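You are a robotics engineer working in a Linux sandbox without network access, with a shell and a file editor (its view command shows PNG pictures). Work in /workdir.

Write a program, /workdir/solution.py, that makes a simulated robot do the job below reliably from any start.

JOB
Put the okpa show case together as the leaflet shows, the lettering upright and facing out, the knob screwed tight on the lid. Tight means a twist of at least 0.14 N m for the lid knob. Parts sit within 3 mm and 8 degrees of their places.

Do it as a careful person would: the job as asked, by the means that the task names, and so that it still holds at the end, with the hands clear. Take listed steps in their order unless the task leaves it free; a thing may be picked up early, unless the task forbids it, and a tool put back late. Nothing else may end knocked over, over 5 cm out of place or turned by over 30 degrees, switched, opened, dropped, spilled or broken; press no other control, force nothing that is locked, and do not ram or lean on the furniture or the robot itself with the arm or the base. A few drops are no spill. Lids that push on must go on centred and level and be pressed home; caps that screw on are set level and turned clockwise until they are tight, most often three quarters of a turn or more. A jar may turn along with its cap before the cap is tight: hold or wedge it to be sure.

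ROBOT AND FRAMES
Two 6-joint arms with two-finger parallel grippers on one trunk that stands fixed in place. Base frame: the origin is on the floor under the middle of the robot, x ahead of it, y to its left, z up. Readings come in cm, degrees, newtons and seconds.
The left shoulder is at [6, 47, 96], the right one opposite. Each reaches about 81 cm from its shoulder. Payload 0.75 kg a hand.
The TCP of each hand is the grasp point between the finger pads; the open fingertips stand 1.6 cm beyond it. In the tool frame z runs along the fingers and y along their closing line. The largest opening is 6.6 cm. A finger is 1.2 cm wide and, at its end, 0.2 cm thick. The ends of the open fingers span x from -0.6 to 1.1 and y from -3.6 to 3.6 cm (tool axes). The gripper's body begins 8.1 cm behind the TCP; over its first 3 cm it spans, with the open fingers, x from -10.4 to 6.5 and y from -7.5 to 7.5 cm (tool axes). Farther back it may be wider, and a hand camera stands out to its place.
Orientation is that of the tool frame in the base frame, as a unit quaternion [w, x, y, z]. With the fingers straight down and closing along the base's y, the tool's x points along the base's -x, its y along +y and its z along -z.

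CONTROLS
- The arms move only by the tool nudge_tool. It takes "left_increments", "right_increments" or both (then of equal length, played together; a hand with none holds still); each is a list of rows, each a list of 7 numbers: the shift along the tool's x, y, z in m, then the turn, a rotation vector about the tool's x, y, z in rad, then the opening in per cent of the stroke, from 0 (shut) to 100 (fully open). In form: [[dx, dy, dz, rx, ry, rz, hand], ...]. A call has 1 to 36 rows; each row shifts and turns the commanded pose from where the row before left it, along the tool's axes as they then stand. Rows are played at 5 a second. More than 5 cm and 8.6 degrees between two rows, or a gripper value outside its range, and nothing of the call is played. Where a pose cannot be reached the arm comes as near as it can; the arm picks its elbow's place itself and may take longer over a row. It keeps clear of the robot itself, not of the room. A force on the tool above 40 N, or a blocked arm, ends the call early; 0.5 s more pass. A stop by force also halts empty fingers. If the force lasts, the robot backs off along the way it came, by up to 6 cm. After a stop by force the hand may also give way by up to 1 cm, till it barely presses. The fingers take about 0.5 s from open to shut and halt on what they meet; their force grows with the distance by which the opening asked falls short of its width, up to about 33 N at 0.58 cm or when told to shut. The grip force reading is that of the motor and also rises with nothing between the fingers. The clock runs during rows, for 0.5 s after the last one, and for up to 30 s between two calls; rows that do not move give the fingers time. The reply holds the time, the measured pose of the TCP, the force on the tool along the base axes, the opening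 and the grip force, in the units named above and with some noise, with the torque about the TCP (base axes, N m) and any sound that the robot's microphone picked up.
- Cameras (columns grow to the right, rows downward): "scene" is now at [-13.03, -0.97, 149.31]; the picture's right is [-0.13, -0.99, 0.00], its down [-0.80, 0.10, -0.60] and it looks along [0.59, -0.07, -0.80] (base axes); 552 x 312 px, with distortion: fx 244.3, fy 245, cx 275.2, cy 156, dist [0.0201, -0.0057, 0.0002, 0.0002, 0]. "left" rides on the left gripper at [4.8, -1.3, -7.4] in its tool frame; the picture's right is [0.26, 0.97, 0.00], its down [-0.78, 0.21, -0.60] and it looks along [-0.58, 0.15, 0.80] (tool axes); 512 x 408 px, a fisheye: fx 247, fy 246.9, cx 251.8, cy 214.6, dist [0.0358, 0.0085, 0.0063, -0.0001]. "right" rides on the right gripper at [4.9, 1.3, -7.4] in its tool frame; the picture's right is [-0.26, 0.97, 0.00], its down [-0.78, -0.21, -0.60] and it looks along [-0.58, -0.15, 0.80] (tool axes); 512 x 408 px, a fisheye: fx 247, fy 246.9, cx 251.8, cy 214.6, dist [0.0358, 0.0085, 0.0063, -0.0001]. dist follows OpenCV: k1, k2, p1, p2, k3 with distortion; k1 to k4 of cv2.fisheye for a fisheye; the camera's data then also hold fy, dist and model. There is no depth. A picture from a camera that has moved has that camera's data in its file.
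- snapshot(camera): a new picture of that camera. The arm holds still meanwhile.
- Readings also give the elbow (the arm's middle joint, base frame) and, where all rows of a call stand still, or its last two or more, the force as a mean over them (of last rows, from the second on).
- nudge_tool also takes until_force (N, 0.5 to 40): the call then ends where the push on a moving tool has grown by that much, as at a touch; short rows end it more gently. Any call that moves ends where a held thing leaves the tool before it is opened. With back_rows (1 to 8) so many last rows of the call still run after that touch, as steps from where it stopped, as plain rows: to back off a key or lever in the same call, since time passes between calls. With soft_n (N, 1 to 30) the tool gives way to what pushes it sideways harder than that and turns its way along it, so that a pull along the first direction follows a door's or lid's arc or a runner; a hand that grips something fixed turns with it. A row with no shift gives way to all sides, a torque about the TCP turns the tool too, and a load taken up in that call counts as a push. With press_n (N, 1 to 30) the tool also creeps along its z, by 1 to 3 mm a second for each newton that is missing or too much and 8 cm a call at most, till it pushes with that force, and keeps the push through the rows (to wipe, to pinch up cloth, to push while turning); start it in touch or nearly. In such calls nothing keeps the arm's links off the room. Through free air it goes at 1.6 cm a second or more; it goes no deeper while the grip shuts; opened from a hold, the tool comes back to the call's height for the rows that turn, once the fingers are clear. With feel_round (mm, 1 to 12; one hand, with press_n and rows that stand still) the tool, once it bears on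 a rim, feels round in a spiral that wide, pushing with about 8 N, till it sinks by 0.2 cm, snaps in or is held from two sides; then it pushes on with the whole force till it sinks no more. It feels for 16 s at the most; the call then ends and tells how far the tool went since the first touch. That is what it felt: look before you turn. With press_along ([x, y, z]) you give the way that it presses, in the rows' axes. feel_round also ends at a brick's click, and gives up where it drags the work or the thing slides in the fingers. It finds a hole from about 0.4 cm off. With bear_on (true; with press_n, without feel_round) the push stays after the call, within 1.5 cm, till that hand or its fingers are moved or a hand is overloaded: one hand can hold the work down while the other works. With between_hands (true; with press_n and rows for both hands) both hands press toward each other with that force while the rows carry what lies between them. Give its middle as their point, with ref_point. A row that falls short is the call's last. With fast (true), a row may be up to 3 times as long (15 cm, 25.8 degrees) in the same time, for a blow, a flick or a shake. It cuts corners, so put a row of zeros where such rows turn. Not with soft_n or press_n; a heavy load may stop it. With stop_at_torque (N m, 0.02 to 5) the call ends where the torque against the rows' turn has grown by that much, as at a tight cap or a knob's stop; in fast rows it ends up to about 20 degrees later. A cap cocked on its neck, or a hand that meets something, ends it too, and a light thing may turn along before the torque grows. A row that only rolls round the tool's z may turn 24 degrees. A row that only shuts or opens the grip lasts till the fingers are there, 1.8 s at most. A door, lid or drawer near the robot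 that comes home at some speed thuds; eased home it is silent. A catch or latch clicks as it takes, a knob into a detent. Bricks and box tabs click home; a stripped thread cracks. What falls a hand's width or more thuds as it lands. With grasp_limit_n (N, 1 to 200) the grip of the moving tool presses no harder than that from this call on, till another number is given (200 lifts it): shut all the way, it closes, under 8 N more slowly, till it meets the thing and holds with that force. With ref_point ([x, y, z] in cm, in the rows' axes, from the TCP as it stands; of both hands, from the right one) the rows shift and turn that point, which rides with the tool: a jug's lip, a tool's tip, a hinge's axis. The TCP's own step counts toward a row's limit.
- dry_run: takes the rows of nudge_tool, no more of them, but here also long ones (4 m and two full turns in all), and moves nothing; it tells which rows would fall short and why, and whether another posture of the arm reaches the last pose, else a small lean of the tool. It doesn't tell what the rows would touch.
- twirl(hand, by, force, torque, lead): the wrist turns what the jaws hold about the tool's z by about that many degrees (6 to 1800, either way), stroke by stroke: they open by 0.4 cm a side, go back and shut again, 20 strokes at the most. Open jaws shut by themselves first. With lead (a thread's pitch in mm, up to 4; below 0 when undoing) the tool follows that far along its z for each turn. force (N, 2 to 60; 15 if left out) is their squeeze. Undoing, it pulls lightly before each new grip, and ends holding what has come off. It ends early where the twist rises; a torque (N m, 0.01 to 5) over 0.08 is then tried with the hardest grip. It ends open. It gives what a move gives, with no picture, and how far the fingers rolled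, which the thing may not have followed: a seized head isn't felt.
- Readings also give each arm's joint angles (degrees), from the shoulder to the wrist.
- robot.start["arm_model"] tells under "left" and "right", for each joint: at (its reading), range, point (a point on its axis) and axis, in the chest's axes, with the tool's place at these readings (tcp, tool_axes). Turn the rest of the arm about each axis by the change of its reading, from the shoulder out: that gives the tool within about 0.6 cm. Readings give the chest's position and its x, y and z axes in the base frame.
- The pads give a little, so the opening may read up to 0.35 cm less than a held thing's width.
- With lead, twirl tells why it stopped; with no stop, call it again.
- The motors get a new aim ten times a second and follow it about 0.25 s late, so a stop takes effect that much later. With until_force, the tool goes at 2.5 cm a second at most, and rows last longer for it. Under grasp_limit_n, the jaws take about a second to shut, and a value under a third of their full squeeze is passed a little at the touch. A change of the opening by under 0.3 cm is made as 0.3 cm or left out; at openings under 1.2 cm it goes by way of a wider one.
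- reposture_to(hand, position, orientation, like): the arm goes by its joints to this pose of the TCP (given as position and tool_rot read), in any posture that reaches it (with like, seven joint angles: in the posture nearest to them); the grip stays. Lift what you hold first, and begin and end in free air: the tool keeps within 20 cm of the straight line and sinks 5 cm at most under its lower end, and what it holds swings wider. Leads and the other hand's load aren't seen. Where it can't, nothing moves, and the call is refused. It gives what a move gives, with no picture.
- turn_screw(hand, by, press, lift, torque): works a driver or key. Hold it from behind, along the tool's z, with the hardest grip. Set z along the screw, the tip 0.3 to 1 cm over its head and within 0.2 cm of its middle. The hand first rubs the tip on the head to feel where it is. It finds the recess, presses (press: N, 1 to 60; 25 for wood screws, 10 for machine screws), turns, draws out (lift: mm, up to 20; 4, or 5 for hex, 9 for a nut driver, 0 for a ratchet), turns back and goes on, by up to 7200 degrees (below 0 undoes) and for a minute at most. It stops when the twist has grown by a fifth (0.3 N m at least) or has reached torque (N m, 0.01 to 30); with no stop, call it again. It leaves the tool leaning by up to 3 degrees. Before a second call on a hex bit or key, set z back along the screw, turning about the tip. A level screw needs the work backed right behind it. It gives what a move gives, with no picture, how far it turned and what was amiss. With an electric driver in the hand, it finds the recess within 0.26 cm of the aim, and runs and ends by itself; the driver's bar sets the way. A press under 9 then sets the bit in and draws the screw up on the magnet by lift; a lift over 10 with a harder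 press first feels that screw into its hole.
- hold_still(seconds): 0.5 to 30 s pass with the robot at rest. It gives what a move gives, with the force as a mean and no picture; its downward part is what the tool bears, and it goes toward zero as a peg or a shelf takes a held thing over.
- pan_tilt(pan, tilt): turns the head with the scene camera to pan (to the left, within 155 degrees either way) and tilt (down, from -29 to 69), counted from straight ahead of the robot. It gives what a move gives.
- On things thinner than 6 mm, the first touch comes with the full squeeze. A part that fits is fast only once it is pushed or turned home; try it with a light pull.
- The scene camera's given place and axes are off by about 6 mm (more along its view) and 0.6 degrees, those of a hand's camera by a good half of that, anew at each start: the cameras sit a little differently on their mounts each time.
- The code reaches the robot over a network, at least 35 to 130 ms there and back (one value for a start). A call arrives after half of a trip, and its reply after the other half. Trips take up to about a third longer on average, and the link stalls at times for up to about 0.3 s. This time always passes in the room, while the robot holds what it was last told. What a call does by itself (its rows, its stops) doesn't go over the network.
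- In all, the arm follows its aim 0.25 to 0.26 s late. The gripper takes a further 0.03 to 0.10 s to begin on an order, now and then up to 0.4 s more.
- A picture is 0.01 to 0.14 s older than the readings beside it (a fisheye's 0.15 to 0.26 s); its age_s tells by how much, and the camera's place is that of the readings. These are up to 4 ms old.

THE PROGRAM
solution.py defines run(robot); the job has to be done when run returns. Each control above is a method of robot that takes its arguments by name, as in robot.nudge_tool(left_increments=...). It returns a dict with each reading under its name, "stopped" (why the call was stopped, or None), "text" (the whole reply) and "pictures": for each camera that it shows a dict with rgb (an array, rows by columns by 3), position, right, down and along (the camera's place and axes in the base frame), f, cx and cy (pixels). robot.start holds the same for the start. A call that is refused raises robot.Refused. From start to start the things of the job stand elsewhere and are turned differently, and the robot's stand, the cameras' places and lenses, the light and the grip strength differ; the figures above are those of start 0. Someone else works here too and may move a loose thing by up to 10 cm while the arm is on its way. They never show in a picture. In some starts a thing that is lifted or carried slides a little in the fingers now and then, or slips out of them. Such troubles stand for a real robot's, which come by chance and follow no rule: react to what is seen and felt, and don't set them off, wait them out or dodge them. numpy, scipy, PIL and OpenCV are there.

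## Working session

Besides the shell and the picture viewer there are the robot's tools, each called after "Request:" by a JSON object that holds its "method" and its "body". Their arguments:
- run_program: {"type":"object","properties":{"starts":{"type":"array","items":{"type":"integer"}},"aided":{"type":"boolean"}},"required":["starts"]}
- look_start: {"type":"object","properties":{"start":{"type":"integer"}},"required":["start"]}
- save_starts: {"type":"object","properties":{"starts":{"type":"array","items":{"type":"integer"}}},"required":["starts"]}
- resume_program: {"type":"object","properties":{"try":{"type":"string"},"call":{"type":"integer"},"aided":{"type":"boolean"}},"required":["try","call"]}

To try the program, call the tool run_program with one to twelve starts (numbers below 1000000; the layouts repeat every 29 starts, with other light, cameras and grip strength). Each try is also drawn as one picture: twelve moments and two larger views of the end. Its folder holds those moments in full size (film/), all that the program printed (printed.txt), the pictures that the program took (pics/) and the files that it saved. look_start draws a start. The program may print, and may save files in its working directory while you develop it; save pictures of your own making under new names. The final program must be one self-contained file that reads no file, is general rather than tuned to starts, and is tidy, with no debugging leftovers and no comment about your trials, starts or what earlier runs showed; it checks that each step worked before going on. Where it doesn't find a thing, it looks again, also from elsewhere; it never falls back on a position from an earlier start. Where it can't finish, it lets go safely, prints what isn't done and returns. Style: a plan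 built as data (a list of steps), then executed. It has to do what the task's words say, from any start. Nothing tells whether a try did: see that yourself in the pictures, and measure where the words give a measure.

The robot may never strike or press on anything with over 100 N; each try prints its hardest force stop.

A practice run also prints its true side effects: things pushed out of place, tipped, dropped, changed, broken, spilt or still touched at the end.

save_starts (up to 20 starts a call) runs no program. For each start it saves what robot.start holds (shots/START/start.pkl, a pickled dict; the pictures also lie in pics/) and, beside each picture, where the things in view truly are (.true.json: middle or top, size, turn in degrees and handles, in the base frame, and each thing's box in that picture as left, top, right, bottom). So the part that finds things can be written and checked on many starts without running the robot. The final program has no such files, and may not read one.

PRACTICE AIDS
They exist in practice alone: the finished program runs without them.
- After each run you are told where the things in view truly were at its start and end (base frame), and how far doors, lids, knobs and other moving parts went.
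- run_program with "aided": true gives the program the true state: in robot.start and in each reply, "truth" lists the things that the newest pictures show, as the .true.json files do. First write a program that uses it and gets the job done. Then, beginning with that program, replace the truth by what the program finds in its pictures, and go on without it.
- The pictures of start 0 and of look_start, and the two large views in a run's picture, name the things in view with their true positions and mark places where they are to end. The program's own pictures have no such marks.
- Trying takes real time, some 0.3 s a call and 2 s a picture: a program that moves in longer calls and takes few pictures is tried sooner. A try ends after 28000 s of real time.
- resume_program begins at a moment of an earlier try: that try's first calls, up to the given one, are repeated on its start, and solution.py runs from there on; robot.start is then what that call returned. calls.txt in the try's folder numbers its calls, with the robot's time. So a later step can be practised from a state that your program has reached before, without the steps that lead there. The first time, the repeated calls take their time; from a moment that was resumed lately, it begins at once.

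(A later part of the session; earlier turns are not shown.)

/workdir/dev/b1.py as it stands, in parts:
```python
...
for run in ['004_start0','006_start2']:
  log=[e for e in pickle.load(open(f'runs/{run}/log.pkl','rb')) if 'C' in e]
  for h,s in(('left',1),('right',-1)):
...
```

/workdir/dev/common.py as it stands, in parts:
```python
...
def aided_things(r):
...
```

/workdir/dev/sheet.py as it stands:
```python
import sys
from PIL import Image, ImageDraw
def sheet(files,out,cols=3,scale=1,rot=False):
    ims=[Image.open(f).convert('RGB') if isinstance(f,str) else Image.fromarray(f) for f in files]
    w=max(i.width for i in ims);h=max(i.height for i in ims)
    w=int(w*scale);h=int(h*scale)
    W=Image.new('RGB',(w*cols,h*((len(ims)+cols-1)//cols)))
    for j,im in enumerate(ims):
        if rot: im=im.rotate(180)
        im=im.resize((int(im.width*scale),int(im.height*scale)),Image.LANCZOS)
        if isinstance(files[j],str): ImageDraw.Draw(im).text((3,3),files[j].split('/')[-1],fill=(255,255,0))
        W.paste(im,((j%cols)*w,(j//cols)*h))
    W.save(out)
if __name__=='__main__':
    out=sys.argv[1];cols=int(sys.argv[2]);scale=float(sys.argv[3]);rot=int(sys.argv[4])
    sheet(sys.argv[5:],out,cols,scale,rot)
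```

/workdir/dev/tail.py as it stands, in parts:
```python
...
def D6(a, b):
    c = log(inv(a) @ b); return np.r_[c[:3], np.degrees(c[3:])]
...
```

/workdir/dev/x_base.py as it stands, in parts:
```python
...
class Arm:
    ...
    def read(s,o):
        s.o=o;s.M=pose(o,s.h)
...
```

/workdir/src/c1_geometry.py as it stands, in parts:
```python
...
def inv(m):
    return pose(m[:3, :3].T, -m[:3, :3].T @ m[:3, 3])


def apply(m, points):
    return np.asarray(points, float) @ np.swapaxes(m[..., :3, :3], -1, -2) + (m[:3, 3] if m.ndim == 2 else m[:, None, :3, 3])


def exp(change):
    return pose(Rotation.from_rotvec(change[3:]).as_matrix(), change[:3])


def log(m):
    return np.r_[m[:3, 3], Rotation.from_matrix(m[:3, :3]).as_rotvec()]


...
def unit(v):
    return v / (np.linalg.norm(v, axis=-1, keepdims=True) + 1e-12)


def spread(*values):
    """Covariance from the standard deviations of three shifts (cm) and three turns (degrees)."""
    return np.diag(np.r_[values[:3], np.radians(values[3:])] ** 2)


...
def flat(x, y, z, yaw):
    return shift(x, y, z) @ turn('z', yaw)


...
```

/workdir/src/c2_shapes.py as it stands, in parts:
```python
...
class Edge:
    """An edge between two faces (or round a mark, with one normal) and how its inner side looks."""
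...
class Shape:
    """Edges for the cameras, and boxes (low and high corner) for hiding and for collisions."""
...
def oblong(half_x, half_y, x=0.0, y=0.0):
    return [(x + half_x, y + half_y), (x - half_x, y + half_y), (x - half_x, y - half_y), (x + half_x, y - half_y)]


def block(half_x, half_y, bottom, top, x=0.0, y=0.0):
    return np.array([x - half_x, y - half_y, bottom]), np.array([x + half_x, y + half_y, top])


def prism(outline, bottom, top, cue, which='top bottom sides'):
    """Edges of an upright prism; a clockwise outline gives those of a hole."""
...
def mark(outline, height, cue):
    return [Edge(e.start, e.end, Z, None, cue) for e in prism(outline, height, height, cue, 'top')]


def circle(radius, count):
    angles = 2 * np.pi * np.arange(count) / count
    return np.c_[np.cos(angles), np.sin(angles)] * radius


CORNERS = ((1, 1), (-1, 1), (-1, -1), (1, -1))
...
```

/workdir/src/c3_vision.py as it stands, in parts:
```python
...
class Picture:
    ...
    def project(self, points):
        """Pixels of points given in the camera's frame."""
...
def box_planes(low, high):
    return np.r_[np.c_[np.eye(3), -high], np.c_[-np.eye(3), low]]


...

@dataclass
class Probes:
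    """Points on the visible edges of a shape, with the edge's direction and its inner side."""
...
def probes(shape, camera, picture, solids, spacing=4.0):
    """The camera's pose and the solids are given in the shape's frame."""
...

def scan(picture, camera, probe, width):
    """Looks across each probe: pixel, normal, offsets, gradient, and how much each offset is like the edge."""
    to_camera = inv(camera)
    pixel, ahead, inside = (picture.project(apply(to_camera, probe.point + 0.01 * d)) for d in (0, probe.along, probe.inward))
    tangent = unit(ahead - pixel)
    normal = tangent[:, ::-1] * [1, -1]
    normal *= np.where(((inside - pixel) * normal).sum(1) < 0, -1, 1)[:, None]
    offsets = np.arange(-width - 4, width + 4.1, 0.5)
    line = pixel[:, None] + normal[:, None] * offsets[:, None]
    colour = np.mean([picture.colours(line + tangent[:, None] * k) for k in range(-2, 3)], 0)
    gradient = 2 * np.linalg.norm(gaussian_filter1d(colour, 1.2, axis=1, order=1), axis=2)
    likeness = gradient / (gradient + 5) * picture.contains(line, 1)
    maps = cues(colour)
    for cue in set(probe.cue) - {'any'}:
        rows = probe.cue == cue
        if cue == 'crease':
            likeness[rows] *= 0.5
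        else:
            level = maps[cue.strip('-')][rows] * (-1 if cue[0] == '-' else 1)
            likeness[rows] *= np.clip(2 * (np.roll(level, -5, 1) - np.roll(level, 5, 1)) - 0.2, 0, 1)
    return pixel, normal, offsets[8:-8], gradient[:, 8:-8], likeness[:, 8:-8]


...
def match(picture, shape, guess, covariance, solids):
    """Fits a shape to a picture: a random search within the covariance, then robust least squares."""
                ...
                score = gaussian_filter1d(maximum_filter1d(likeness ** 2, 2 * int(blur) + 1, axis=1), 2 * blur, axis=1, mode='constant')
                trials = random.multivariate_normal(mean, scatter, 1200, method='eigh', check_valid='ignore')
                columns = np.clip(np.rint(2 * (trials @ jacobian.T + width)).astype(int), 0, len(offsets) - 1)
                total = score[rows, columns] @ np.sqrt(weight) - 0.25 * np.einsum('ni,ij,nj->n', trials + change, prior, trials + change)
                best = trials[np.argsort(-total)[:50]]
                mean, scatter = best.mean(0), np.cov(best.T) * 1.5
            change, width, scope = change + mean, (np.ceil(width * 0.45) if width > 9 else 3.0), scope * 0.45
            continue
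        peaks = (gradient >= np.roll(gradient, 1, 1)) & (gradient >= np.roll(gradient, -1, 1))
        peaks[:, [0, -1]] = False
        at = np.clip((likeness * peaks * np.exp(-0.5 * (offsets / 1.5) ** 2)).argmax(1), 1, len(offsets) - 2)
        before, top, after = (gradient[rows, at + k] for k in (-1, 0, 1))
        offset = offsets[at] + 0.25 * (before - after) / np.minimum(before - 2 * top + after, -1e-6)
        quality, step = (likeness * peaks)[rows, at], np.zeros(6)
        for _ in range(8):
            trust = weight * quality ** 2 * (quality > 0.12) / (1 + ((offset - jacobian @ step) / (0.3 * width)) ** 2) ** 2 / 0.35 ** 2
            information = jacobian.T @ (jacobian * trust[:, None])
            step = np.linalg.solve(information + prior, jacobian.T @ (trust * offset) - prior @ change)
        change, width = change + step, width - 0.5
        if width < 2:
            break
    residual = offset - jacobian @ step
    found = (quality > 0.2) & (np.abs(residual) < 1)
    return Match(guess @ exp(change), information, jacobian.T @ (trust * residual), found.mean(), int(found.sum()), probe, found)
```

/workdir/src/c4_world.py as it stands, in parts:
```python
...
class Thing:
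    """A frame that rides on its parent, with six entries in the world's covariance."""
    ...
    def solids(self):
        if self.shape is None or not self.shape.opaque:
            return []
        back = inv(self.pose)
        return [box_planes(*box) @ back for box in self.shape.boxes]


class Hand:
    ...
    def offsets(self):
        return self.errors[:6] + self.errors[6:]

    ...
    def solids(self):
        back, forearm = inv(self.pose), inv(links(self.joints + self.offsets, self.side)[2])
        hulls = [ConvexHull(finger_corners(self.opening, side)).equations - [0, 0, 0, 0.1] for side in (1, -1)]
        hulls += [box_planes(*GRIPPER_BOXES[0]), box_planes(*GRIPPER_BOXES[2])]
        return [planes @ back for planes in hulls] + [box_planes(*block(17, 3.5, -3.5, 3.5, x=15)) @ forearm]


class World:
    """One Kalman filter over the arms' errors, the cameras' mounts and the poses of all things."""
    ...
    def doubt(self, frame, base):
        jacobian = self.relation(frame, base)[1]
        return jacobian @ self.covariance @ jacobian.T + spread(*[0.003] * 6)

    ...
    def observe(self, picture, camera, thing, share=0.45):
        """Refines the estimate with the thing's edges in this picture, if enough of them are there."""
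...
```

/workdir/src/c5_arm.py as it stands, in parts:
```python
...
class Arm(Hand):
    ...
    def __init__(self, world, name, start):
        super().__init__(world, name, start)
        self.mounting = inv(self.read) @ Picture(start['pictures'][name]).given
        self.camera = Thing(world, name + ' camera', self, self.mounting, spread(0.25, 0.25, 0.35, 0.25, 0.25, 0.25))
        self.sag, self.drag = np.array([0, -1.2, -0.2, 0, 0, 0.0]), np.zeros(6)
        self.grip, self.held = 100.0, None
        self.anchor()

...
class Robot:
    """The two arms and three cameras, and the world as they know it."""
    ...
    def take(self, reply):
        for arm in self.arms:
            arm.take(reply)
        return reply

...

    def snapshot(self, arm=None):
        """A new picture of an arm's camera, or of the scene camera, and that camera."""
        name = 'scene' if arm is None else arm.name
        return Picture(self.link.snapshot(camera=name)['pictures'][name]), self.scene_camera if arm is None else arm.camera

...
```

```bash
cd /workdir; head -70 runs/008_start0/printed.txt; cat > dev/lv.py <<'E'
"""lv.py RUN cols scale [-o] call[:x0,y0,x1,y1] ...  (hand pictures turned by 180)"""
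import sys,pickle,cv2,numpy as np; sys.path.insert(0,'/workdir/dev')
from sheet import sheet
import glob
run=sys.argv[1]
if not run.startswith('runs'): run=glob.glob(f'/workdir/runs/{int(run):03d}_*')[0]
D=pickle.load(open(run+'/log.pkl','rb'));log=D['log']
args=sys.argv[4:];ov='-o' in args;args=[a for a in args if a!='-o']
if not args: print([(i,k['camera'][0]) for i,(n,k,o) in enumerate(log) if n=='snapshot']);sys.exit()
ims=[];sc=float(sys.argv[3])
for a in args:
    i,_,box=a.partition(':');i=int(i);n,k,o=log[i];cam=k['camera'];im=o['pictures'][cam]['rgb'].copy();H,W=im.shape[:2]
    if cam!='scene': im=im[::-1,::-1].copy()
    x0,y0,x1,y1=map(int,box.split(',')) if box else (0,0,W,H)
    s=sc if not box else sc*512/(x1-x0)
    im=cv2.resize(im[y0:y1,x0:x1],None,fx=s,fy=s,interpolation=cv2.INTER_CUBIC if s>1 else cv2.INTER_AREA)
    if ov:
        for m,c,t,uv,f,good in D['seen']:
            if m==i and uv is not None:
                if cam!='scene': uv=np.array([W-1,H-1])-uv
                for u,g in zip((uv-[x0,y0]+.5)*s-.5,f): cv2.circle(im,(int(u[0]+.5),int(u[1]+.5)),1,((0,255,0) if good else (255,255,0)) if g else (255,0,0),-1)
    cv2.putText(im,f'{i}{cam[0]}',(3,14),0,.5,(255,255,0));ims.append(im)
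sheet(ims,'/workdir/pics/a.png',int(sys.argv[2]),1)
E
python3 dev/lv.py 8 3 1; python3 dev/lv.py 8 3 0.9 13 15 17 19 21 23
```

```text
['plinth', 'frame', 'lid', 'knob', 'front', 'back', 'post0', 'post1', 'post2', 'post3', 'short0', 'short1', 'table']
   see 1 scene camera plinth 0.99 96 True
   see 1 scene camera frame 0.99 138 True
   see 3 left camera plinth 0.72 90 True
   see 3 left camera frame 0.65 201 True
[-0.3   0.23  0.2  -1.61  0.95 -0.71] [ 0.48  1.36 -1.43 -1.31  1.47  1.15] [ 0.38 -1.16 -0.35 -0.16  0.06  0.31]
   see 5 left camera plinth 0.97 239 True
   see 5 left camera frame 0.59 161 True
[-0.03  0.02 -0.46  0.35  0.12 -0.13] [ 0.3   1.19 -1.64 -1.17  1.98  1.06] [ 0.36 -0.97 -0.15 -0.48 -0.16  0.55]
   see 7 left camera plinth 1.00 15 True
   see 7 left camera frame 0.58 201 True
[ 0.06 -0.08  0.    0.17 -0.02 -0.26] [ 0.3   1.02 -1.56 -1.11  2.09  1.05] [ 0.32 -0.95 -0.21 -0.51 -0.03  0.2 ]
   see 9 left camera plinth 0.98 357 True
   see 9 left camera frame 0.89 31 True
[0.41 0.09 0.03 0.03 0.35 0.42] [ 0.12  0.7  -1.11 -1.07  1.94  0.89] [ 0.22 -1.05 -0.58 -0.62  0.03  0.68]
   see 11 left camera plinth 1.00 43 True
   see 11 left camera frame 1.00 16 True
   see 11 left camera post0 0.77 98 True
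   see 11 left camera post1 0.82 122 True
   see 11 left camera post2 0.89 116 True
   see 11 left camera post3 0.93 129 True
[-0.16 -0.02  0.06 -0.4   0.13 -0.34]
   see 13 left camera plinth 1.00 48 True
   see 13 left camera frame 0.89 24 True
   see 13 left camera post0 0.94 144 True
   see 13 left camera post1 0.91 105 True
   see 13 left camera post2 0.84 129 True
   see 13 left camera post3 0.80 129 True
[ 0.   -0.15  0.04  0.14 -0.11  0.09]
   see 15 left camera frame 0.92 11 True
   see 15 left camera post0 0.91 158 True
   see 15 left camera post1 0.93 150 True
   see 15 left camera post2 0.89 72 True
   see 15 left camera post3 0.90 137 True
[ 0.03 -0.02  0.39  0.01  0.56  0.13]
   see 17 left camera post0 0.74 34 True
   see 17 left camera post1 0.80 134 True
   see 17 left camera post2 0.85 100 True
   see 17 left camera post3 0.88 96 True
[-0.05  0.12 -0.01  0.02 -0.24 -0.06]
   see 19 left camera plinth 1.00 110 True
   see 19 left camera frame 0.67 110 True
   see 19 left camera post0 0.93 50 True
   see 19 left camera post1 0.87 93 True
   see 19 left camera post2 0.88 123 True
   see 19 left camera post3 0.76 42 True
[ 0.36 -0.08 -0.47  0.14 -0.23  0.12]
   see 21 left camera plinth 1.00 56 True
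   see 21 left camera frame 0.76 25 True
   see 21 left camera post0 0.68 86 True
   see 21 left camera post1 0.74 221 True
   see 21 left camera post2 0.88 181 True
   see 21 left camera post3 0.77 72 True
[-0.41 -0.03  0.26  0.36 -0.05 -0.11]
   see 23 left camera plinth 1.00 42 True
   see 23 left camera frame 0.58 126 True
   see 23 left camera post1 0.91 150 True
   see 23 left camera post2 0.75 152 True
   see 23 left camera post3 0.87 165 True
[ 0.29 -0.22  0.01 -0.06 -0.08 -0.03]
   see 26 right camera plinth 0.96 79 True
[-0.42  0.61 -0.    0.54 -2.34 -5.09] [ 1.95  0.08 -0.14 -1.84 -1.66 -3.35] [ 0.6  -0.89 -0.61 -0.6   0.44  0.22]
   see 28 right camera plinth 0.84 202 True
   see 28 right camera frame 1.00 11 True
[-0.2  -0.65 -0.09  0.01  0.85 -0.54] [ 0.83  0.2  -0.42 -1.32 -1.33 -4.96] [ 0.47 -1.12 -0.09 -0.65 -0.38  0.4 ]
[ 0.02  0.08 -0.15 -0.12 -0.69 -0.07] [ 0.83  0.2  -0.42 -1.32 -1.33 -4.96] [ 0.26 -0.61 -0.39 -0.39  0.05  0.19]
   see 32 right camera plinth 0.95 283 True
[ 0.35 -0.17  0.26 -0.09  0.42  0.01] [ 0.69  0.15 -0.11 -1.34 -1.59 -5.07] [ 0.37 -0.9  -0.49 -0.75 -0.03  0.6 ]
   see 34 right camera plinth 1.00 130 True
[-0.02 -0.32  0.24  0.41  0.14  0.1 ]
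[(1, 's'), (3, 'l'), (5, 'l'), (7, 'l'), (9, 'l'), (11, 'l'), (13, 'l'), (15, 'l'), (17, 'l'), (19, 'l'), (21, 'l'), (23, 'l'), (26, 'r'), (28, 'r'), (30, 'r'), (32, 'r'), (34, 'r'), (36, 'r'), (38, 'r'), (40, 'r'), (42, 'r'), (44, 'r'), (46, 'r'), (48, 'r'), (53, 'l'), (55, 'l'), (60, 'l'), (62, 'r'), (66, 'r'), (71, 'r'), (73, 's'), (75, 'l'), (77, 'r')]
```

View /workdir/pics/a.png

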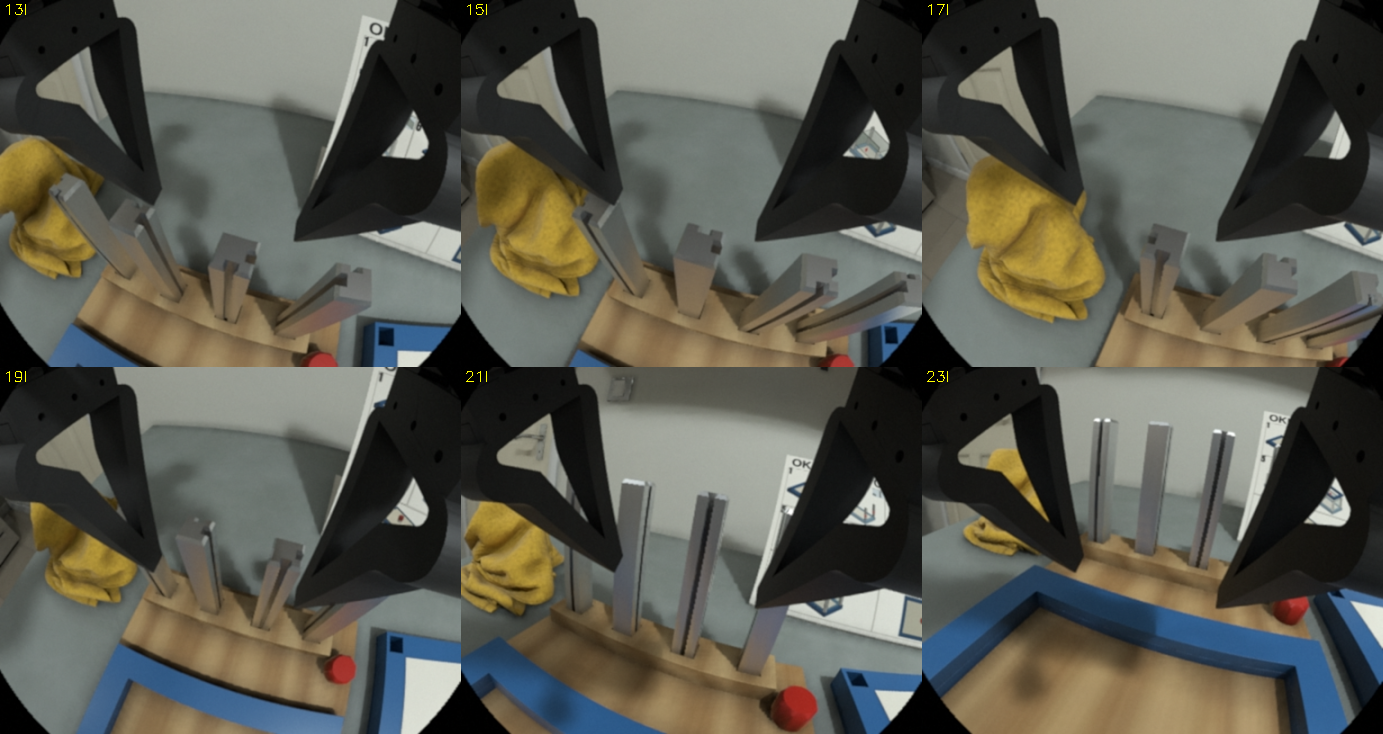

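```bash
cd /workdir; python3 dev/lv.py 8 3 0.85 13:220,245,300,325 13:345,275,425,355 15:225,235,305,315 17:235,235,315,315 21:235,120,315,200 21:160,105,240,185
```

```text
(no output)
```

View /workdir/pics/a.png

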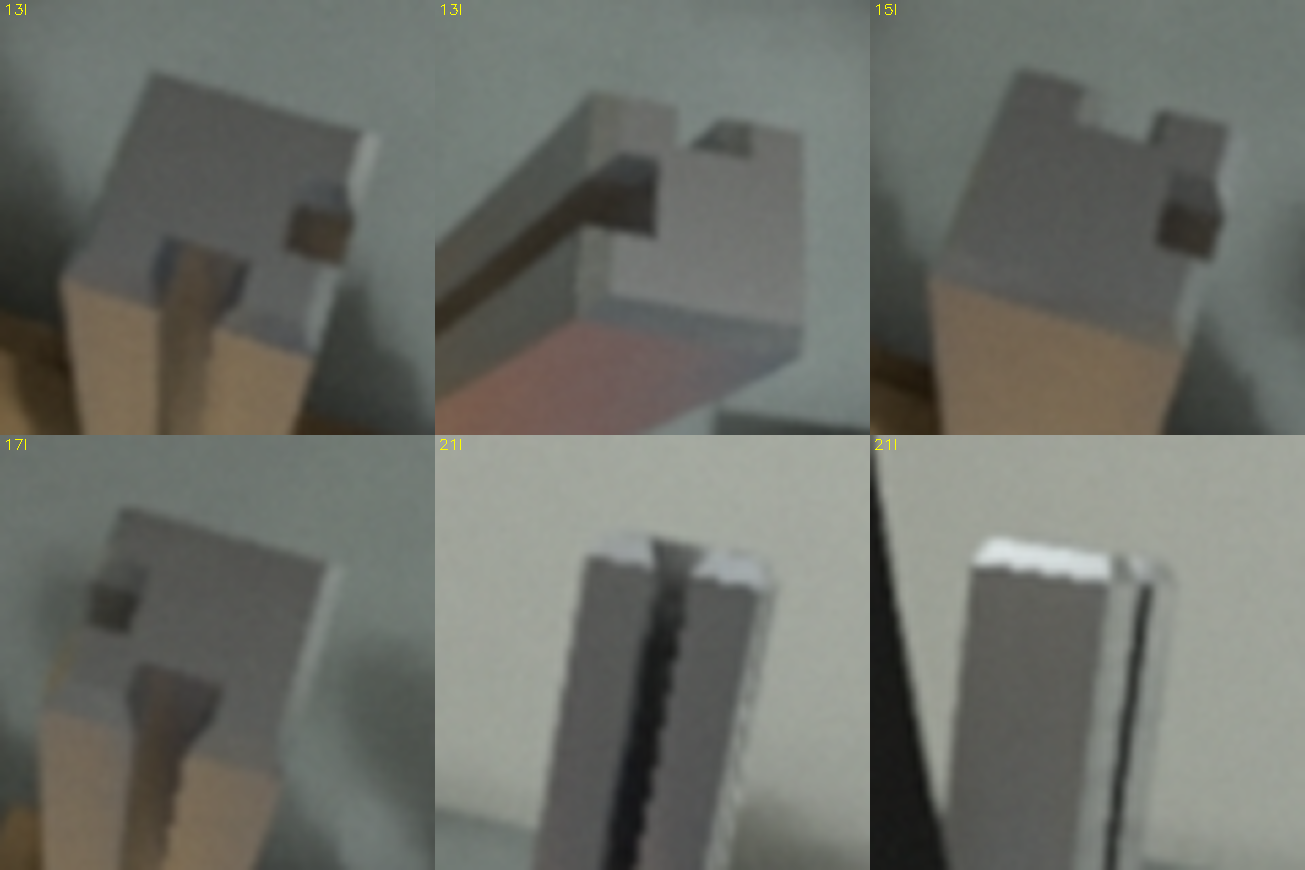

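```bash
cd /workdir; python3 dev/lv.py 8 3 0.9 34 36 38 40 44 46 48 30 71
```

```text
(no output)
```

View /workdir/pics/a.png

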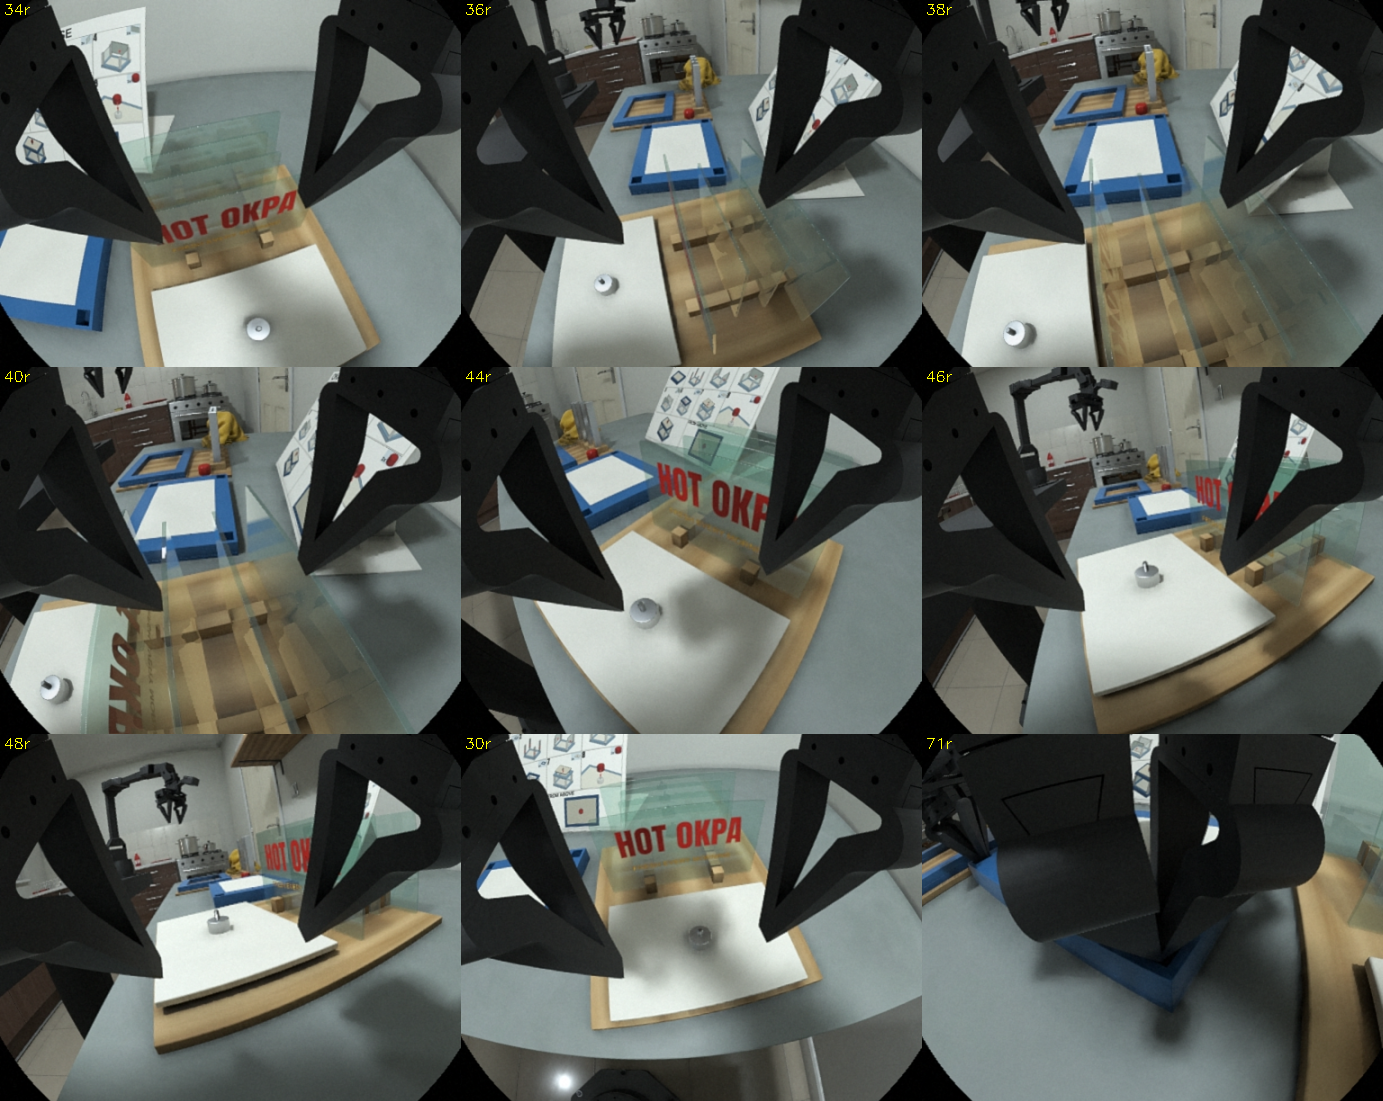

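```bash
cd /workdir; python3 - <<'E'
import re
s=open('src/c3_vision.py').read()
old=s[s.index("        peaks = (gradient >= np.roll"):s.index("        for _ in range(8):\n            trust")]
new='''        (offset, quality), step = nearest_edges(offsets, gradient, likeness), np.zeros(6)
'''
s=s.replace(old,new)
s=s.replace('''@dataclass
class Match:''','''def nearest_edges(offsets, gradient, likeness):
    """For each probe the offset of the best edge near it, to a fraction of a pixel, and its likeness."""
    rows = np.arange(len(gradient))
    likeness = likeness * (gradient >= np.roll(gradient, 1, 1)) * (gradient >= np.roll(gradient, -1, 1))
    likeness[:, [0, -1]] = 0
    at = np.clip((likeness * np.exp(-0.5 * (offsets / 1.5) ** 2)).argmax(1), 1, len(offsets) - 2)
    before, top, after = (gradient[rows, at + k] for k in (-1, 0, 1))
    return offsets[at] + np.clip(0.25 * (before - after) / np.minimum(before - 2 * top + after, -1e-6), -0.5, 0.5), likeness[rows, at]


@dataclass
class Match:''')
open('src/c3_vision.py','w').write(s)
E
cat > dev/off.py <<'E'
"""offline helpers: exec the development build and walk a log"""
import glob,pickle,sys,os
os.chdir('/workdir');sys.path.insert(0,'/workdir/dev')
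_src=''.join(open(f).read() for f in sorted(glob.glob('src/c*.py'))+['dev/common.py','dev/tail.py'])
open('/tmp/lib.py','w').write(_src);sys.path.insert(0,'/tmp')
import lib
from lib import *
from sheet import sheet
def load(run):
    return pickle.load(open(glob.glob(f'/workdir/runs/{int(run):03d}_*')[0]+'/log.pkl','rb'))['log']
class Fake:
    Refused=Exception
    def __init__(s,start): s.start=start;s.log=[0]
def offline(log):
    lib.LINK=Fake(log[0][2]);lib.VERBOSE=0;World.seen=lambda *a:None
    return Robot(lib.LINK)
def overlay(pic,C,shape,solids=(),scale=2,box=None,col=(0,255,0),img=None,spacing=3):
    if img is None: img=cv2.resize(pic.rgb.astype(np.uint8),None,fx=scale,fy=scale,interpolation=cv2.INTER_CUBIC)
    p=probes(shape,C,pic,solids,spacing)
    if p is not None:
        for u in (pic.project(apply(inv(C),p.point))+.5)*scale-.5: cv2.circle(img,(int(u[0]+.5),int(u[1]+.5)),0 if scale<3 else 1,col,-1)
    return img
def dims(make,d,views,its=8,sd=.15,verbose=True):
    """views: (picture, C, cov, other solids)"""
    d=np.array(d,float);d0=d.copy()
    for it in range(its):
        H=np.eye(len(d))/sd**2;g=-(d-d0)/sd**2;sh=make(d);st=[];out=[]
        for pic,C,cov,sol in views:
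            so=sol+([box_planes(*b) for b in sh.boxes] if sh.opaque else [])
            m=match(pic,sh,C,cov,so)
            if m is None or m.count<10: out.append(None);continue
            out.append(m);p=m.probe;px,n,offs,G,L=scan(pic,m.camera,p,3);e,q=nearest_edges(offs,G,L)
            t=np.array([np.linalg.norm(x-sh.edges[k].start)/np.linalg.norm(sh.edges[k].end-sh.edges[k].start) for x,k in zip(p.point,p.edge)])
            def pr(s,x):
                P=np.array([s.edges[k].start*(1-u)+s.edges[k].end*u for k,u in zip(p.edge,t)]);return (pic.project(apply(inv(m.camera@exp(x)),P))*n).sum(1)
            b=pr(sh,np.zeros(6));Jd=np.array([pr(make(d+1e-4*v),np.zeros(6))-b for v in np.eye(len(d))]).T/1e-4;Jc=np.array([pr(sh,1e-5*v)-b for v in np.eye(6)]).T/1e-5
            w=np.minimum(1,8/np.bincount(p.edge)[p.edge])*q**2/(1+(e/(1.5 if it<3 else .7))**2)**2/.3**2;pri=np.linalg.inv(cov)
            Hc=Jc.T@(Jc*w[:,None])+pri;Xc=Jc.T@(Jd*w[:,None])
            H+=Jd.T@(Jd*w[:,None])-Xc.T@np.linalg.solve(Hc,Xc);g+=Jd.T@(w*e)-Xc.T@np.linalg.solve(Hc,Jc.T@(w*e)-pri@log(inv(C)@m.camera))
            st.append((m.share,np.sqrt(np.mean(e[m.found]**2))))
        d=d+np.linalg.solve(H,g)
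        if verbose and it in(0,its-2,its-1): print(np.round(d,3).tolist(),np.mean(st,0),len(st))
    print(' sd',np.round(np.sqrt(np.diag(np.linalg.inv(H))),3).tolist());return d,out
E
cat > dev/b2.py <<'E'
import sys;sys.path.insert(0,'/workdir/dev')
from off import *
log_=load(8);r=offline(log_);t=aided_things(r);w=r.world;V={}
t['pb']=Thing(w,'pb',t['table'],flat(48.3,32.1,0,-3),spread(.1,.1,.02,.02,.02,.5),Shape(prism(oblong(16,14),0,.9,'wood'),[block(16,14,0,.9)]))
t['gb']=Thing(w,'gb',t['table'],flat(48.1,-30.3,0,7),spread(.1,.1,.02,.02,.02,.5),Shape(prism(oblong(16,14),0,.9,'wood'),[block(16,14,0,.9)]))
for i,(n,k,o) in enumerate(log_[:50]):
    if n=='nudge_tool': r.take(o)
    if n=='snapshot':
        pic=Picture(o['pictures'][k['camera']]);a={'left':r.left,'right':r.right}.get(k['camera']);cam=a.camera if a else r.scene_camera
        if a: print(i,D6(a.read@a.mounting,pic.given))
        for b in('plinth','frame','pb','gb'): w.observe(pic,cam,t[b])
        for b,x in t.items():
            if x.shape is None: continue
            V.setdefault(b,[]).append((i,pic,inv(x.pose)@cam.pose,w.doubt(cam,x),[pl@x.pose for m in w.members if m is not x for pl in m.solids()]))
pickle.dump(V,open('/tmp/V.pkl','wb'))
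ims=[]
for j in(15,16,17,18,20,14):
    img=None
    for b in('front','short0','short1','back','lid','gb'):
        i,pic,C,cov,so=V[b][j];img=overlay(pic,C,t[b].shape,so,1.5,img=img,spacing=10,col=(255,0,255))
    ims.append(img[::-1,::-1][170:,120:700].copy())
sheet(ims,'pics/a.png',3,.85)
E
python3 dev/b2.py
```

```text
3 [-0.02  0.05  0.    0.01 -0.02  0.02]
5 [-0.01  0.04  0.01  0.02  0.   -0.02]
7 [ 0.07  0.01 -0.02 -0.02 -0.11  0.03]
9 [-0.02  0.09  0.05 -0.11 -0.15  0.12]
11 [ 0.09  0.06  0.01  0.01 -0.1  -0.07]
13 [0.07 0.07 0.04 0.02 0.   0.12]
15 [ 0.08  0.03  0.03 -0.11 -0.11  0.02]
17 [ 0.05  0.05  0.01 -0.04 -0.05  0.05]
19 [ 0.1   0.02 -0.   -0.04 -0.13 -0.01]
21 [ 0.04  0.11 -0.02 -0.   -0.05  0.02]
23 [ 0.07  0.08  0.04 -0.04 -0.07  0.01]
26 [-0.03 -0.03  0.01  0.06  0.08 -0.01]
28 [-0.01 -0.07 -0.03  0.04  0.08 -0.04]
30 [-0.02 -0.02  0.02  0.13  0.03 -0.01]
32 [-0.02  0.02 -0.05  0.07  0.17  0.01]
34 [ 0.01 -0.    0.01  0.06  0.01  0.02]
36 [ 0.08 -0.04 -0.09  0.12 -0.04  0.01]
38 [ 0.03 -0.08 -0.06  0.06  0.08  0.09]
40 [ 0.02 -0.07 -0.07  0.05  0.03 -0.02]
42 [ 0.07 -0.06 -0.04  0.13  0.    0.04]
44 [-0.01 -0.04 -0.05  0.08  0.11 -0.02]
46 [ 0.03 -0.02 -0.08  0.02 -0.05  0.04]
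48 [ 0.03 -0.08 -0.07  0.07  0.08  0.05]
```

View /workdir/pics/a.png

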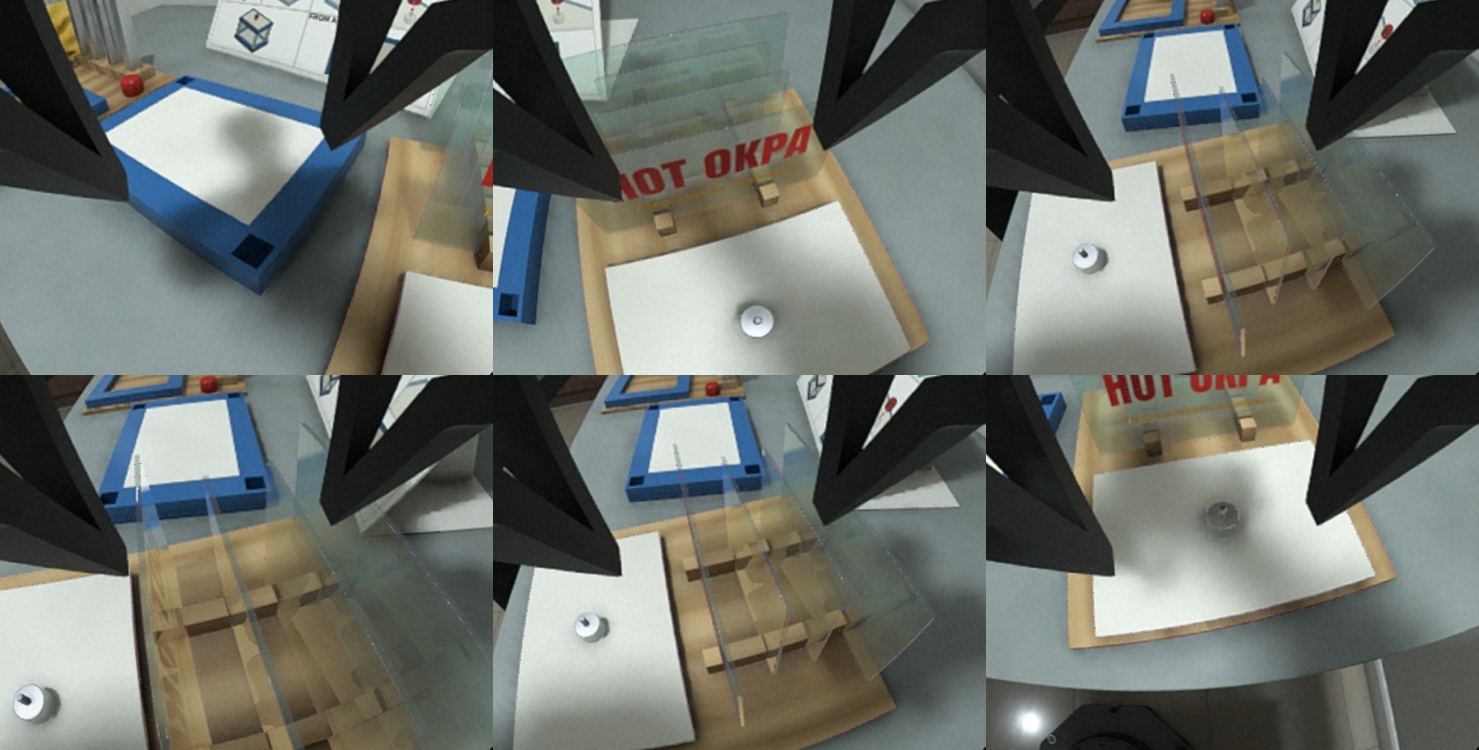

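```bash
cd /workdir; cat > dev/b3.py <<'E'
import sys;sys.path.insert(0,'/workdir/dev')
from off import *
V=pickle.load(open('/tmp/V.pkl','rb'))
def views(names,idx=None,extra=spread(.03,.03,.03,.1,.1,.1)):
    return [(pic,C,cov+extra,so) for b in names for i,pic,C,cov,so in V[b] if (i>1 if idx is None else i in idx)]
def post(d):
    a,g,dd,c,h,f=d;dd=a-dd;L=15.5
    ol=lambda a,g:[(-a,-a),(a,-a),(a,-g),(dd,-g),(dd,g),(a,g),(a,a),(g,a),(g,dd),(-g,dd),(-g,a),(-a,a)]
    E=prism(ol(a,g),h,L-h,'any','sides')
    low=prism(ol(a,g),0,L-h,'any','top');top=prism(ol(a-c,f),0,L,'any','top')
    for i,(e,u) in enumerate(zip(low,top)):
        n=unit(e.other*h+Z*(c if i in(0,1,5,6,10,11) else 0 if i in (3,8) else f-g))
        E.append(Edge(u.start,u.end,Z,n,'any'))
        if i in(0,1,5,6,10,11):E.append(Edge(e.start,e.end,e.other,n,'any'))
    B=[((-a,-a),(dd,dd)),((dd,-a),(a,-g)),((-a,dd),(-g,a)),((g,g),(a,a))]
    return Shape(E,[(np.r_[l,0],np.r_[u,L-h]) for l,u in B]+[(np.array([-a+c,-a+c,0]),np.array([dd,dd,L]))])
vs=views(['post0','post1','post2','post3'],range(11,24));d,out=dims(post,[1,.21,.5,.15,.3,.36],vs)
ims=[]
for k in(1,8,16,24,12,19):
    pic=vs[k][0];m=out[k];sh=post(d);img=overlay(pic,m.camera,sh,[box_planes(*b) for b in sh.boxes],5,spacing=2)
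    u=(pic.project(apply(inv(m.camera),[0,0,15]))*5).astype(int);ims.append(img[max(u[1]-170,0):u[1]+170,max(u[0]-170,0):u[0]+170][::-1,::-1].copy())
sheet(ims,'pics/a.png',3,1)
def fr(d):
    c,e,h=d;a,b=13,9.5
    return Shape(prism(oblong(a,b),0,h,'blue')+prism(oblong(c,e)[::-1],0,h,'blue'),[block((a-c)/2,b,0,h,x=s*(a+c)/2) for s in(1,-1)]+[block(a,(b-e)/2,0,h,y=s*(b+e)/2) for s in(1,-1)])
dims(fr,[9.9,6.4,1.8],views(['frame']),sd=.3)
def lid(d):
    a,b,z0,z1,r,zt=d
    return Shape(prism(oblong(a,b),z0,z1,'light')+prism(circle(r,8),z1,zt,'any','top sides'),[block(a,b,z0,z1)])
dims(lid,[11.2,7.7,.8,1.3,1.25,2.6],views(['lid'],range(26,49)),sd=.3)
def bd(d):
    return Shape(prism(oblong(d[0],d[1]),0,d[2],'wood'),[block(d[0],d[1],0,d[2])])
dims(bd,[16,14,.9],views(['pb']),sd=.3);dims(bd,[16,14,.9],views(['gb']),sd=.3)
def pn(d): return Shape(prism(oblong(d[0],d[1]),0,d[2],'any'),[],False)
dims(pn,[10.9,.15,12.6],views(['front','back'],range(26,49)));dims(pn,[7.4,.15,12.6],views(['short0','short1'],range(26,49)))
def pl(d):
    e=prism(oblong(13,9.5),0,d[0],'blue')+mark(oblong(d[1],d[2]),d[3],'-blue')
    for c in CORNERS: e+=mark(oblong(d[4],d[4],d[5]*c[0],d[6]*c[1]),d[0],'-light')
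    return Shape(e,[block(13,9.5,0,d[0])])
dims(pl,[2.6,10,6.5,2.67,1.045,11.5,8],views(['plinth']))
E
python3 dev/b3.py
```

```text
[1.007, 0.21, 0.495, 0.147, 0.313, 0.345] [0.89 0.32] 27
[1.009, 0.208, 0.496, 0.148, 0.313, 0.343] [0.88 0.32] 28
[1.009, 0.208, 0.496, 0.148, 0.313, 0.343] [0.88 0.32] 28
 sd [0.002, 0.003, 0.004, 0.003, 0.007, 0.005]
[9.997, 6.466, 1.714] [0.83 0.31] 17
[10.003, 6.504, 1.725] [0.92 0.22] 17
[10.004, 6.504, 1.725] [0.92 0.22] 17
 sd [0.007, 0.006, 0.009]
[11.229, 7.711, 0.749, 1.232, 1.298, 2.57] [0.89 0.29] 12
[11.221, 7.705, 0.752, 1.245, 1.336, 2.682] [0.91 0.27] 12
[11.221, 7.705, 0.752, 1.245, 1.336, 2.683] [0.91 0.27] 12
 sd [0.016, 0.011, 0.039, 0.038, 0.006, 0.037]
[16.033, 14.026, 0.822] [0.8  0.36] 19
[16.04, 14.046, 0.773] [0.84 0.29] 19
[16.04, 14.046, 0.773] [0.84 0.29] 19
 sd [0.018, 0.014, 0.023]
[16.026, 14.026, 0.816] [0.7  0.29] 15
[16.029, 14.03, 0.804] [0.74 0.25] 15
[16.029, 14.03, 0.804] [0.74 0.25] 15
 sd [0.014, 0.01, 0.016]
[10.911, 0.15, 12.608] [0.82 0.41] 24
[10.917, 0.155, 12.627] [0.83 0.4 ] 24
[10.917, 0.155, 12.627] [0.83 0.4 ] 24
 sd [0.012, 0.004, 0.014]
[7.407, 0.149, 12.604] [0.77 0.43] 24
[7.422, 0.153, 12.594] [0.77 0.43] 24
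[7.425, 0.154, 12.594] [0.77 0.44] 24
 sd [0.013, 0.004, 0.015]
[2.556, 10.03, 6.548, 2.645, 1.017, 11.494, 8.019] [0.93 0.27] 20
[2.557, 10.029, 6.549, 2.644, 1.015, 11.493, 8.019] [0.93 0.2 ] 20
[2.557, 10.029, 6.549, 2.644, 1.015, 11.493, 8.019] [0.93 0.2 ] 20
 sd [0.009, 0.006, 0.005, 0.009, 0.003, 0.006, 0.005]
```

View /workdir/pics/a.png

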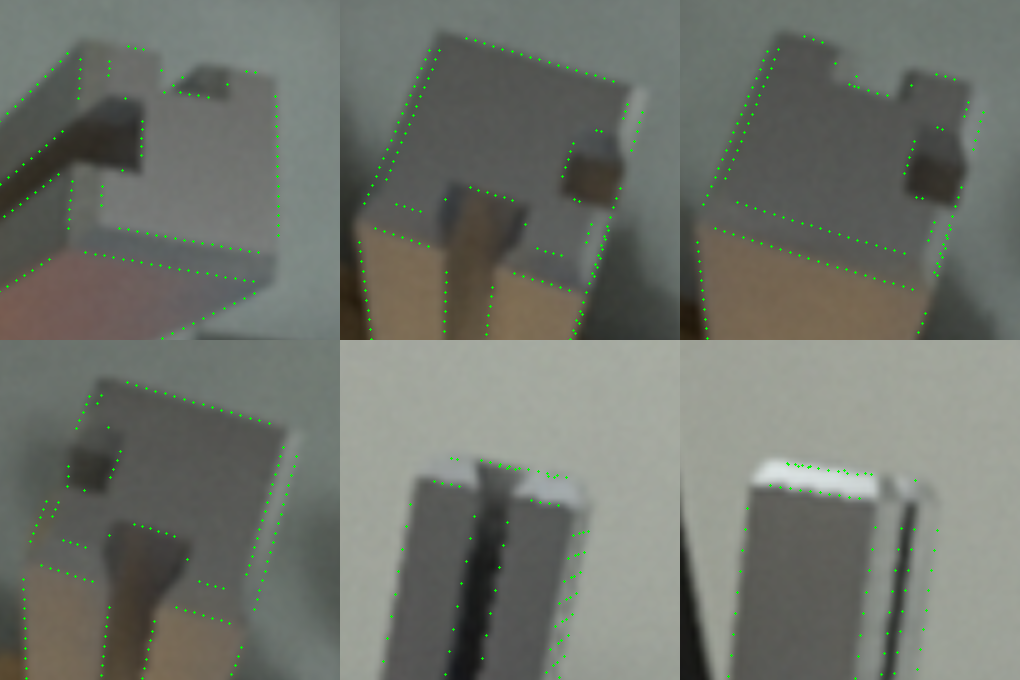

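```bash
cd /workdir; cat > dev/b4.py <<'E'
import sys;sys.path.insert(0,'/workdir/dev')
from off import *
import off
V=pickle.load(open('/tmp/V.pkl','rb'))
def views(names,idx=None,extra=spread(.05,.05,.05,.2,.2,.2)):
    return [(pic,C,cov+extra,so) for b in names for i,pic,C,cov,so in V[b] if (i>1 if idx is None else i in idx)]
def pl(d):
    e=prism(oblong(13,9.5),0,d[0],'blue')+mark(oblong(d[1],d[2]),d[3],'-blue')
    for c in CORNERS: e+=mark(oblong(d[4],d[4],d[5]*c[0],d[6]*c[1]),d[0],'-light')
    return Shape(e,[block(13,9.5,0,d[0])])
def fr(d):
    c,e,h=d;a,b=13,9.5
    return Shape(prism(oblong(a,b),0,h,'blue')+prism(oblong(c,e)[::-1],0,h,'blue'),[block((a-c)/2,b,0,h,x=s*(a+c)/2) for s in(1,-1)]+[block(a,(b-e)/2,0,h,y=s*(b+e)/2) for s in(1,-1)])
src=open('/tmp/lib.py').read();f=src[src.index('def scan('):src.index('def nearest_edges')]
for gam in(1,1.6,2.2):
    exec(f.replace("gradient = 2 * np.linalg.norm(gaussian_filter1d(colour, 1.2, axis=1, order=1), axis=2)","gradient = 2 * np.linalg.norm(gaussian_filter1d(colour**%f, 1.2, axis=1, order=1), axis=2)/(%f*120**%f)"%(gam,gam,gam-1)),lib.__dict__);off.scan=lib.scan
    print(gam);dims(pl,[2.6,10,6.5,2.67,1.045,11.5,8],views(['plinth']),its=3);dims(fr,[10,6.5,1.8],views(['frame']),its=3)
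E
python3 dev/b4.py
```

```text
1
[2.554, 10.031, 6.549, 2.644, 1.016, 11.495, 8.02] [0.93 0.27] 20
[2.552, 10.033, 6.551, 2.643, 1.015, 11.495, 8.021] [0.93 0.2 ] 20
[2.551, 10.033, 6.551, 2.643, 1.015, 11.495, 8.021] [0.93 0.2 ] 20
 sd [0.009, 0.006, 0.005, 0.009, 0.003, 0.007, 0.005]
[9.999, 6.503, 1.718] [0.91 0.26] 17
[9.998, 6.502, 1.712] [0.92 0.2 ] 17
[9.998, 6.502, 1.711] [0.92 0.2 ] 17
 sd [0.007, 0.006, 0.009]
1.6
[2.588, 10.01, 6.524, 2.666, 1.039, 11.498, 8.016] [0.92 0.19] 20
[2.587, 10.012, 6.526, 2.667, 1.039, 11.498, 8.017] [0.92 0.19] 20
[2.587, 10.012, 6.526, 2.667, 1.039, 11.498, 8.017] [0.92 0.19] 20
 sd [0.01, 0.007, 0.005, 0.009, 0.003, 0.007, 0.006]
[10.009, 6.512, 1.77] [0.9  0.22] 16
[10.009, 6.512, 1.768] [0.9  0.22] 16
[10.009, 6.512, 1.767] [0.9  0.22] 16
 sd [0.007, 0.007, 0.01]
2.2
[2.616, 9.995, 6.507, 2.687, 1.056, 11.502, 8.013] [0.92 0.2 ] 20
[2.617, 9.995, 6.507, 2.688, 1.057, 11.502, 8.014] [0.92 0.2 ] 20
[2.617, 9.995, 6.507, 2.688, 1.057, 11.502, 8.014] [0.92 0.2 ] 20
 sd [0.01, 0.007, 0.005, 0.01, 0.003, 0.007, 0.006]
[10.017, 6.522, 1.815] [0.89 0.22] 16
[10.019, 6.524, 1.819] [0.89 0.23] 16
[10.019, 6.525, 1.82] [0.88 0.23] 16
 sd [0.008, 0.007, 0.01]
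```

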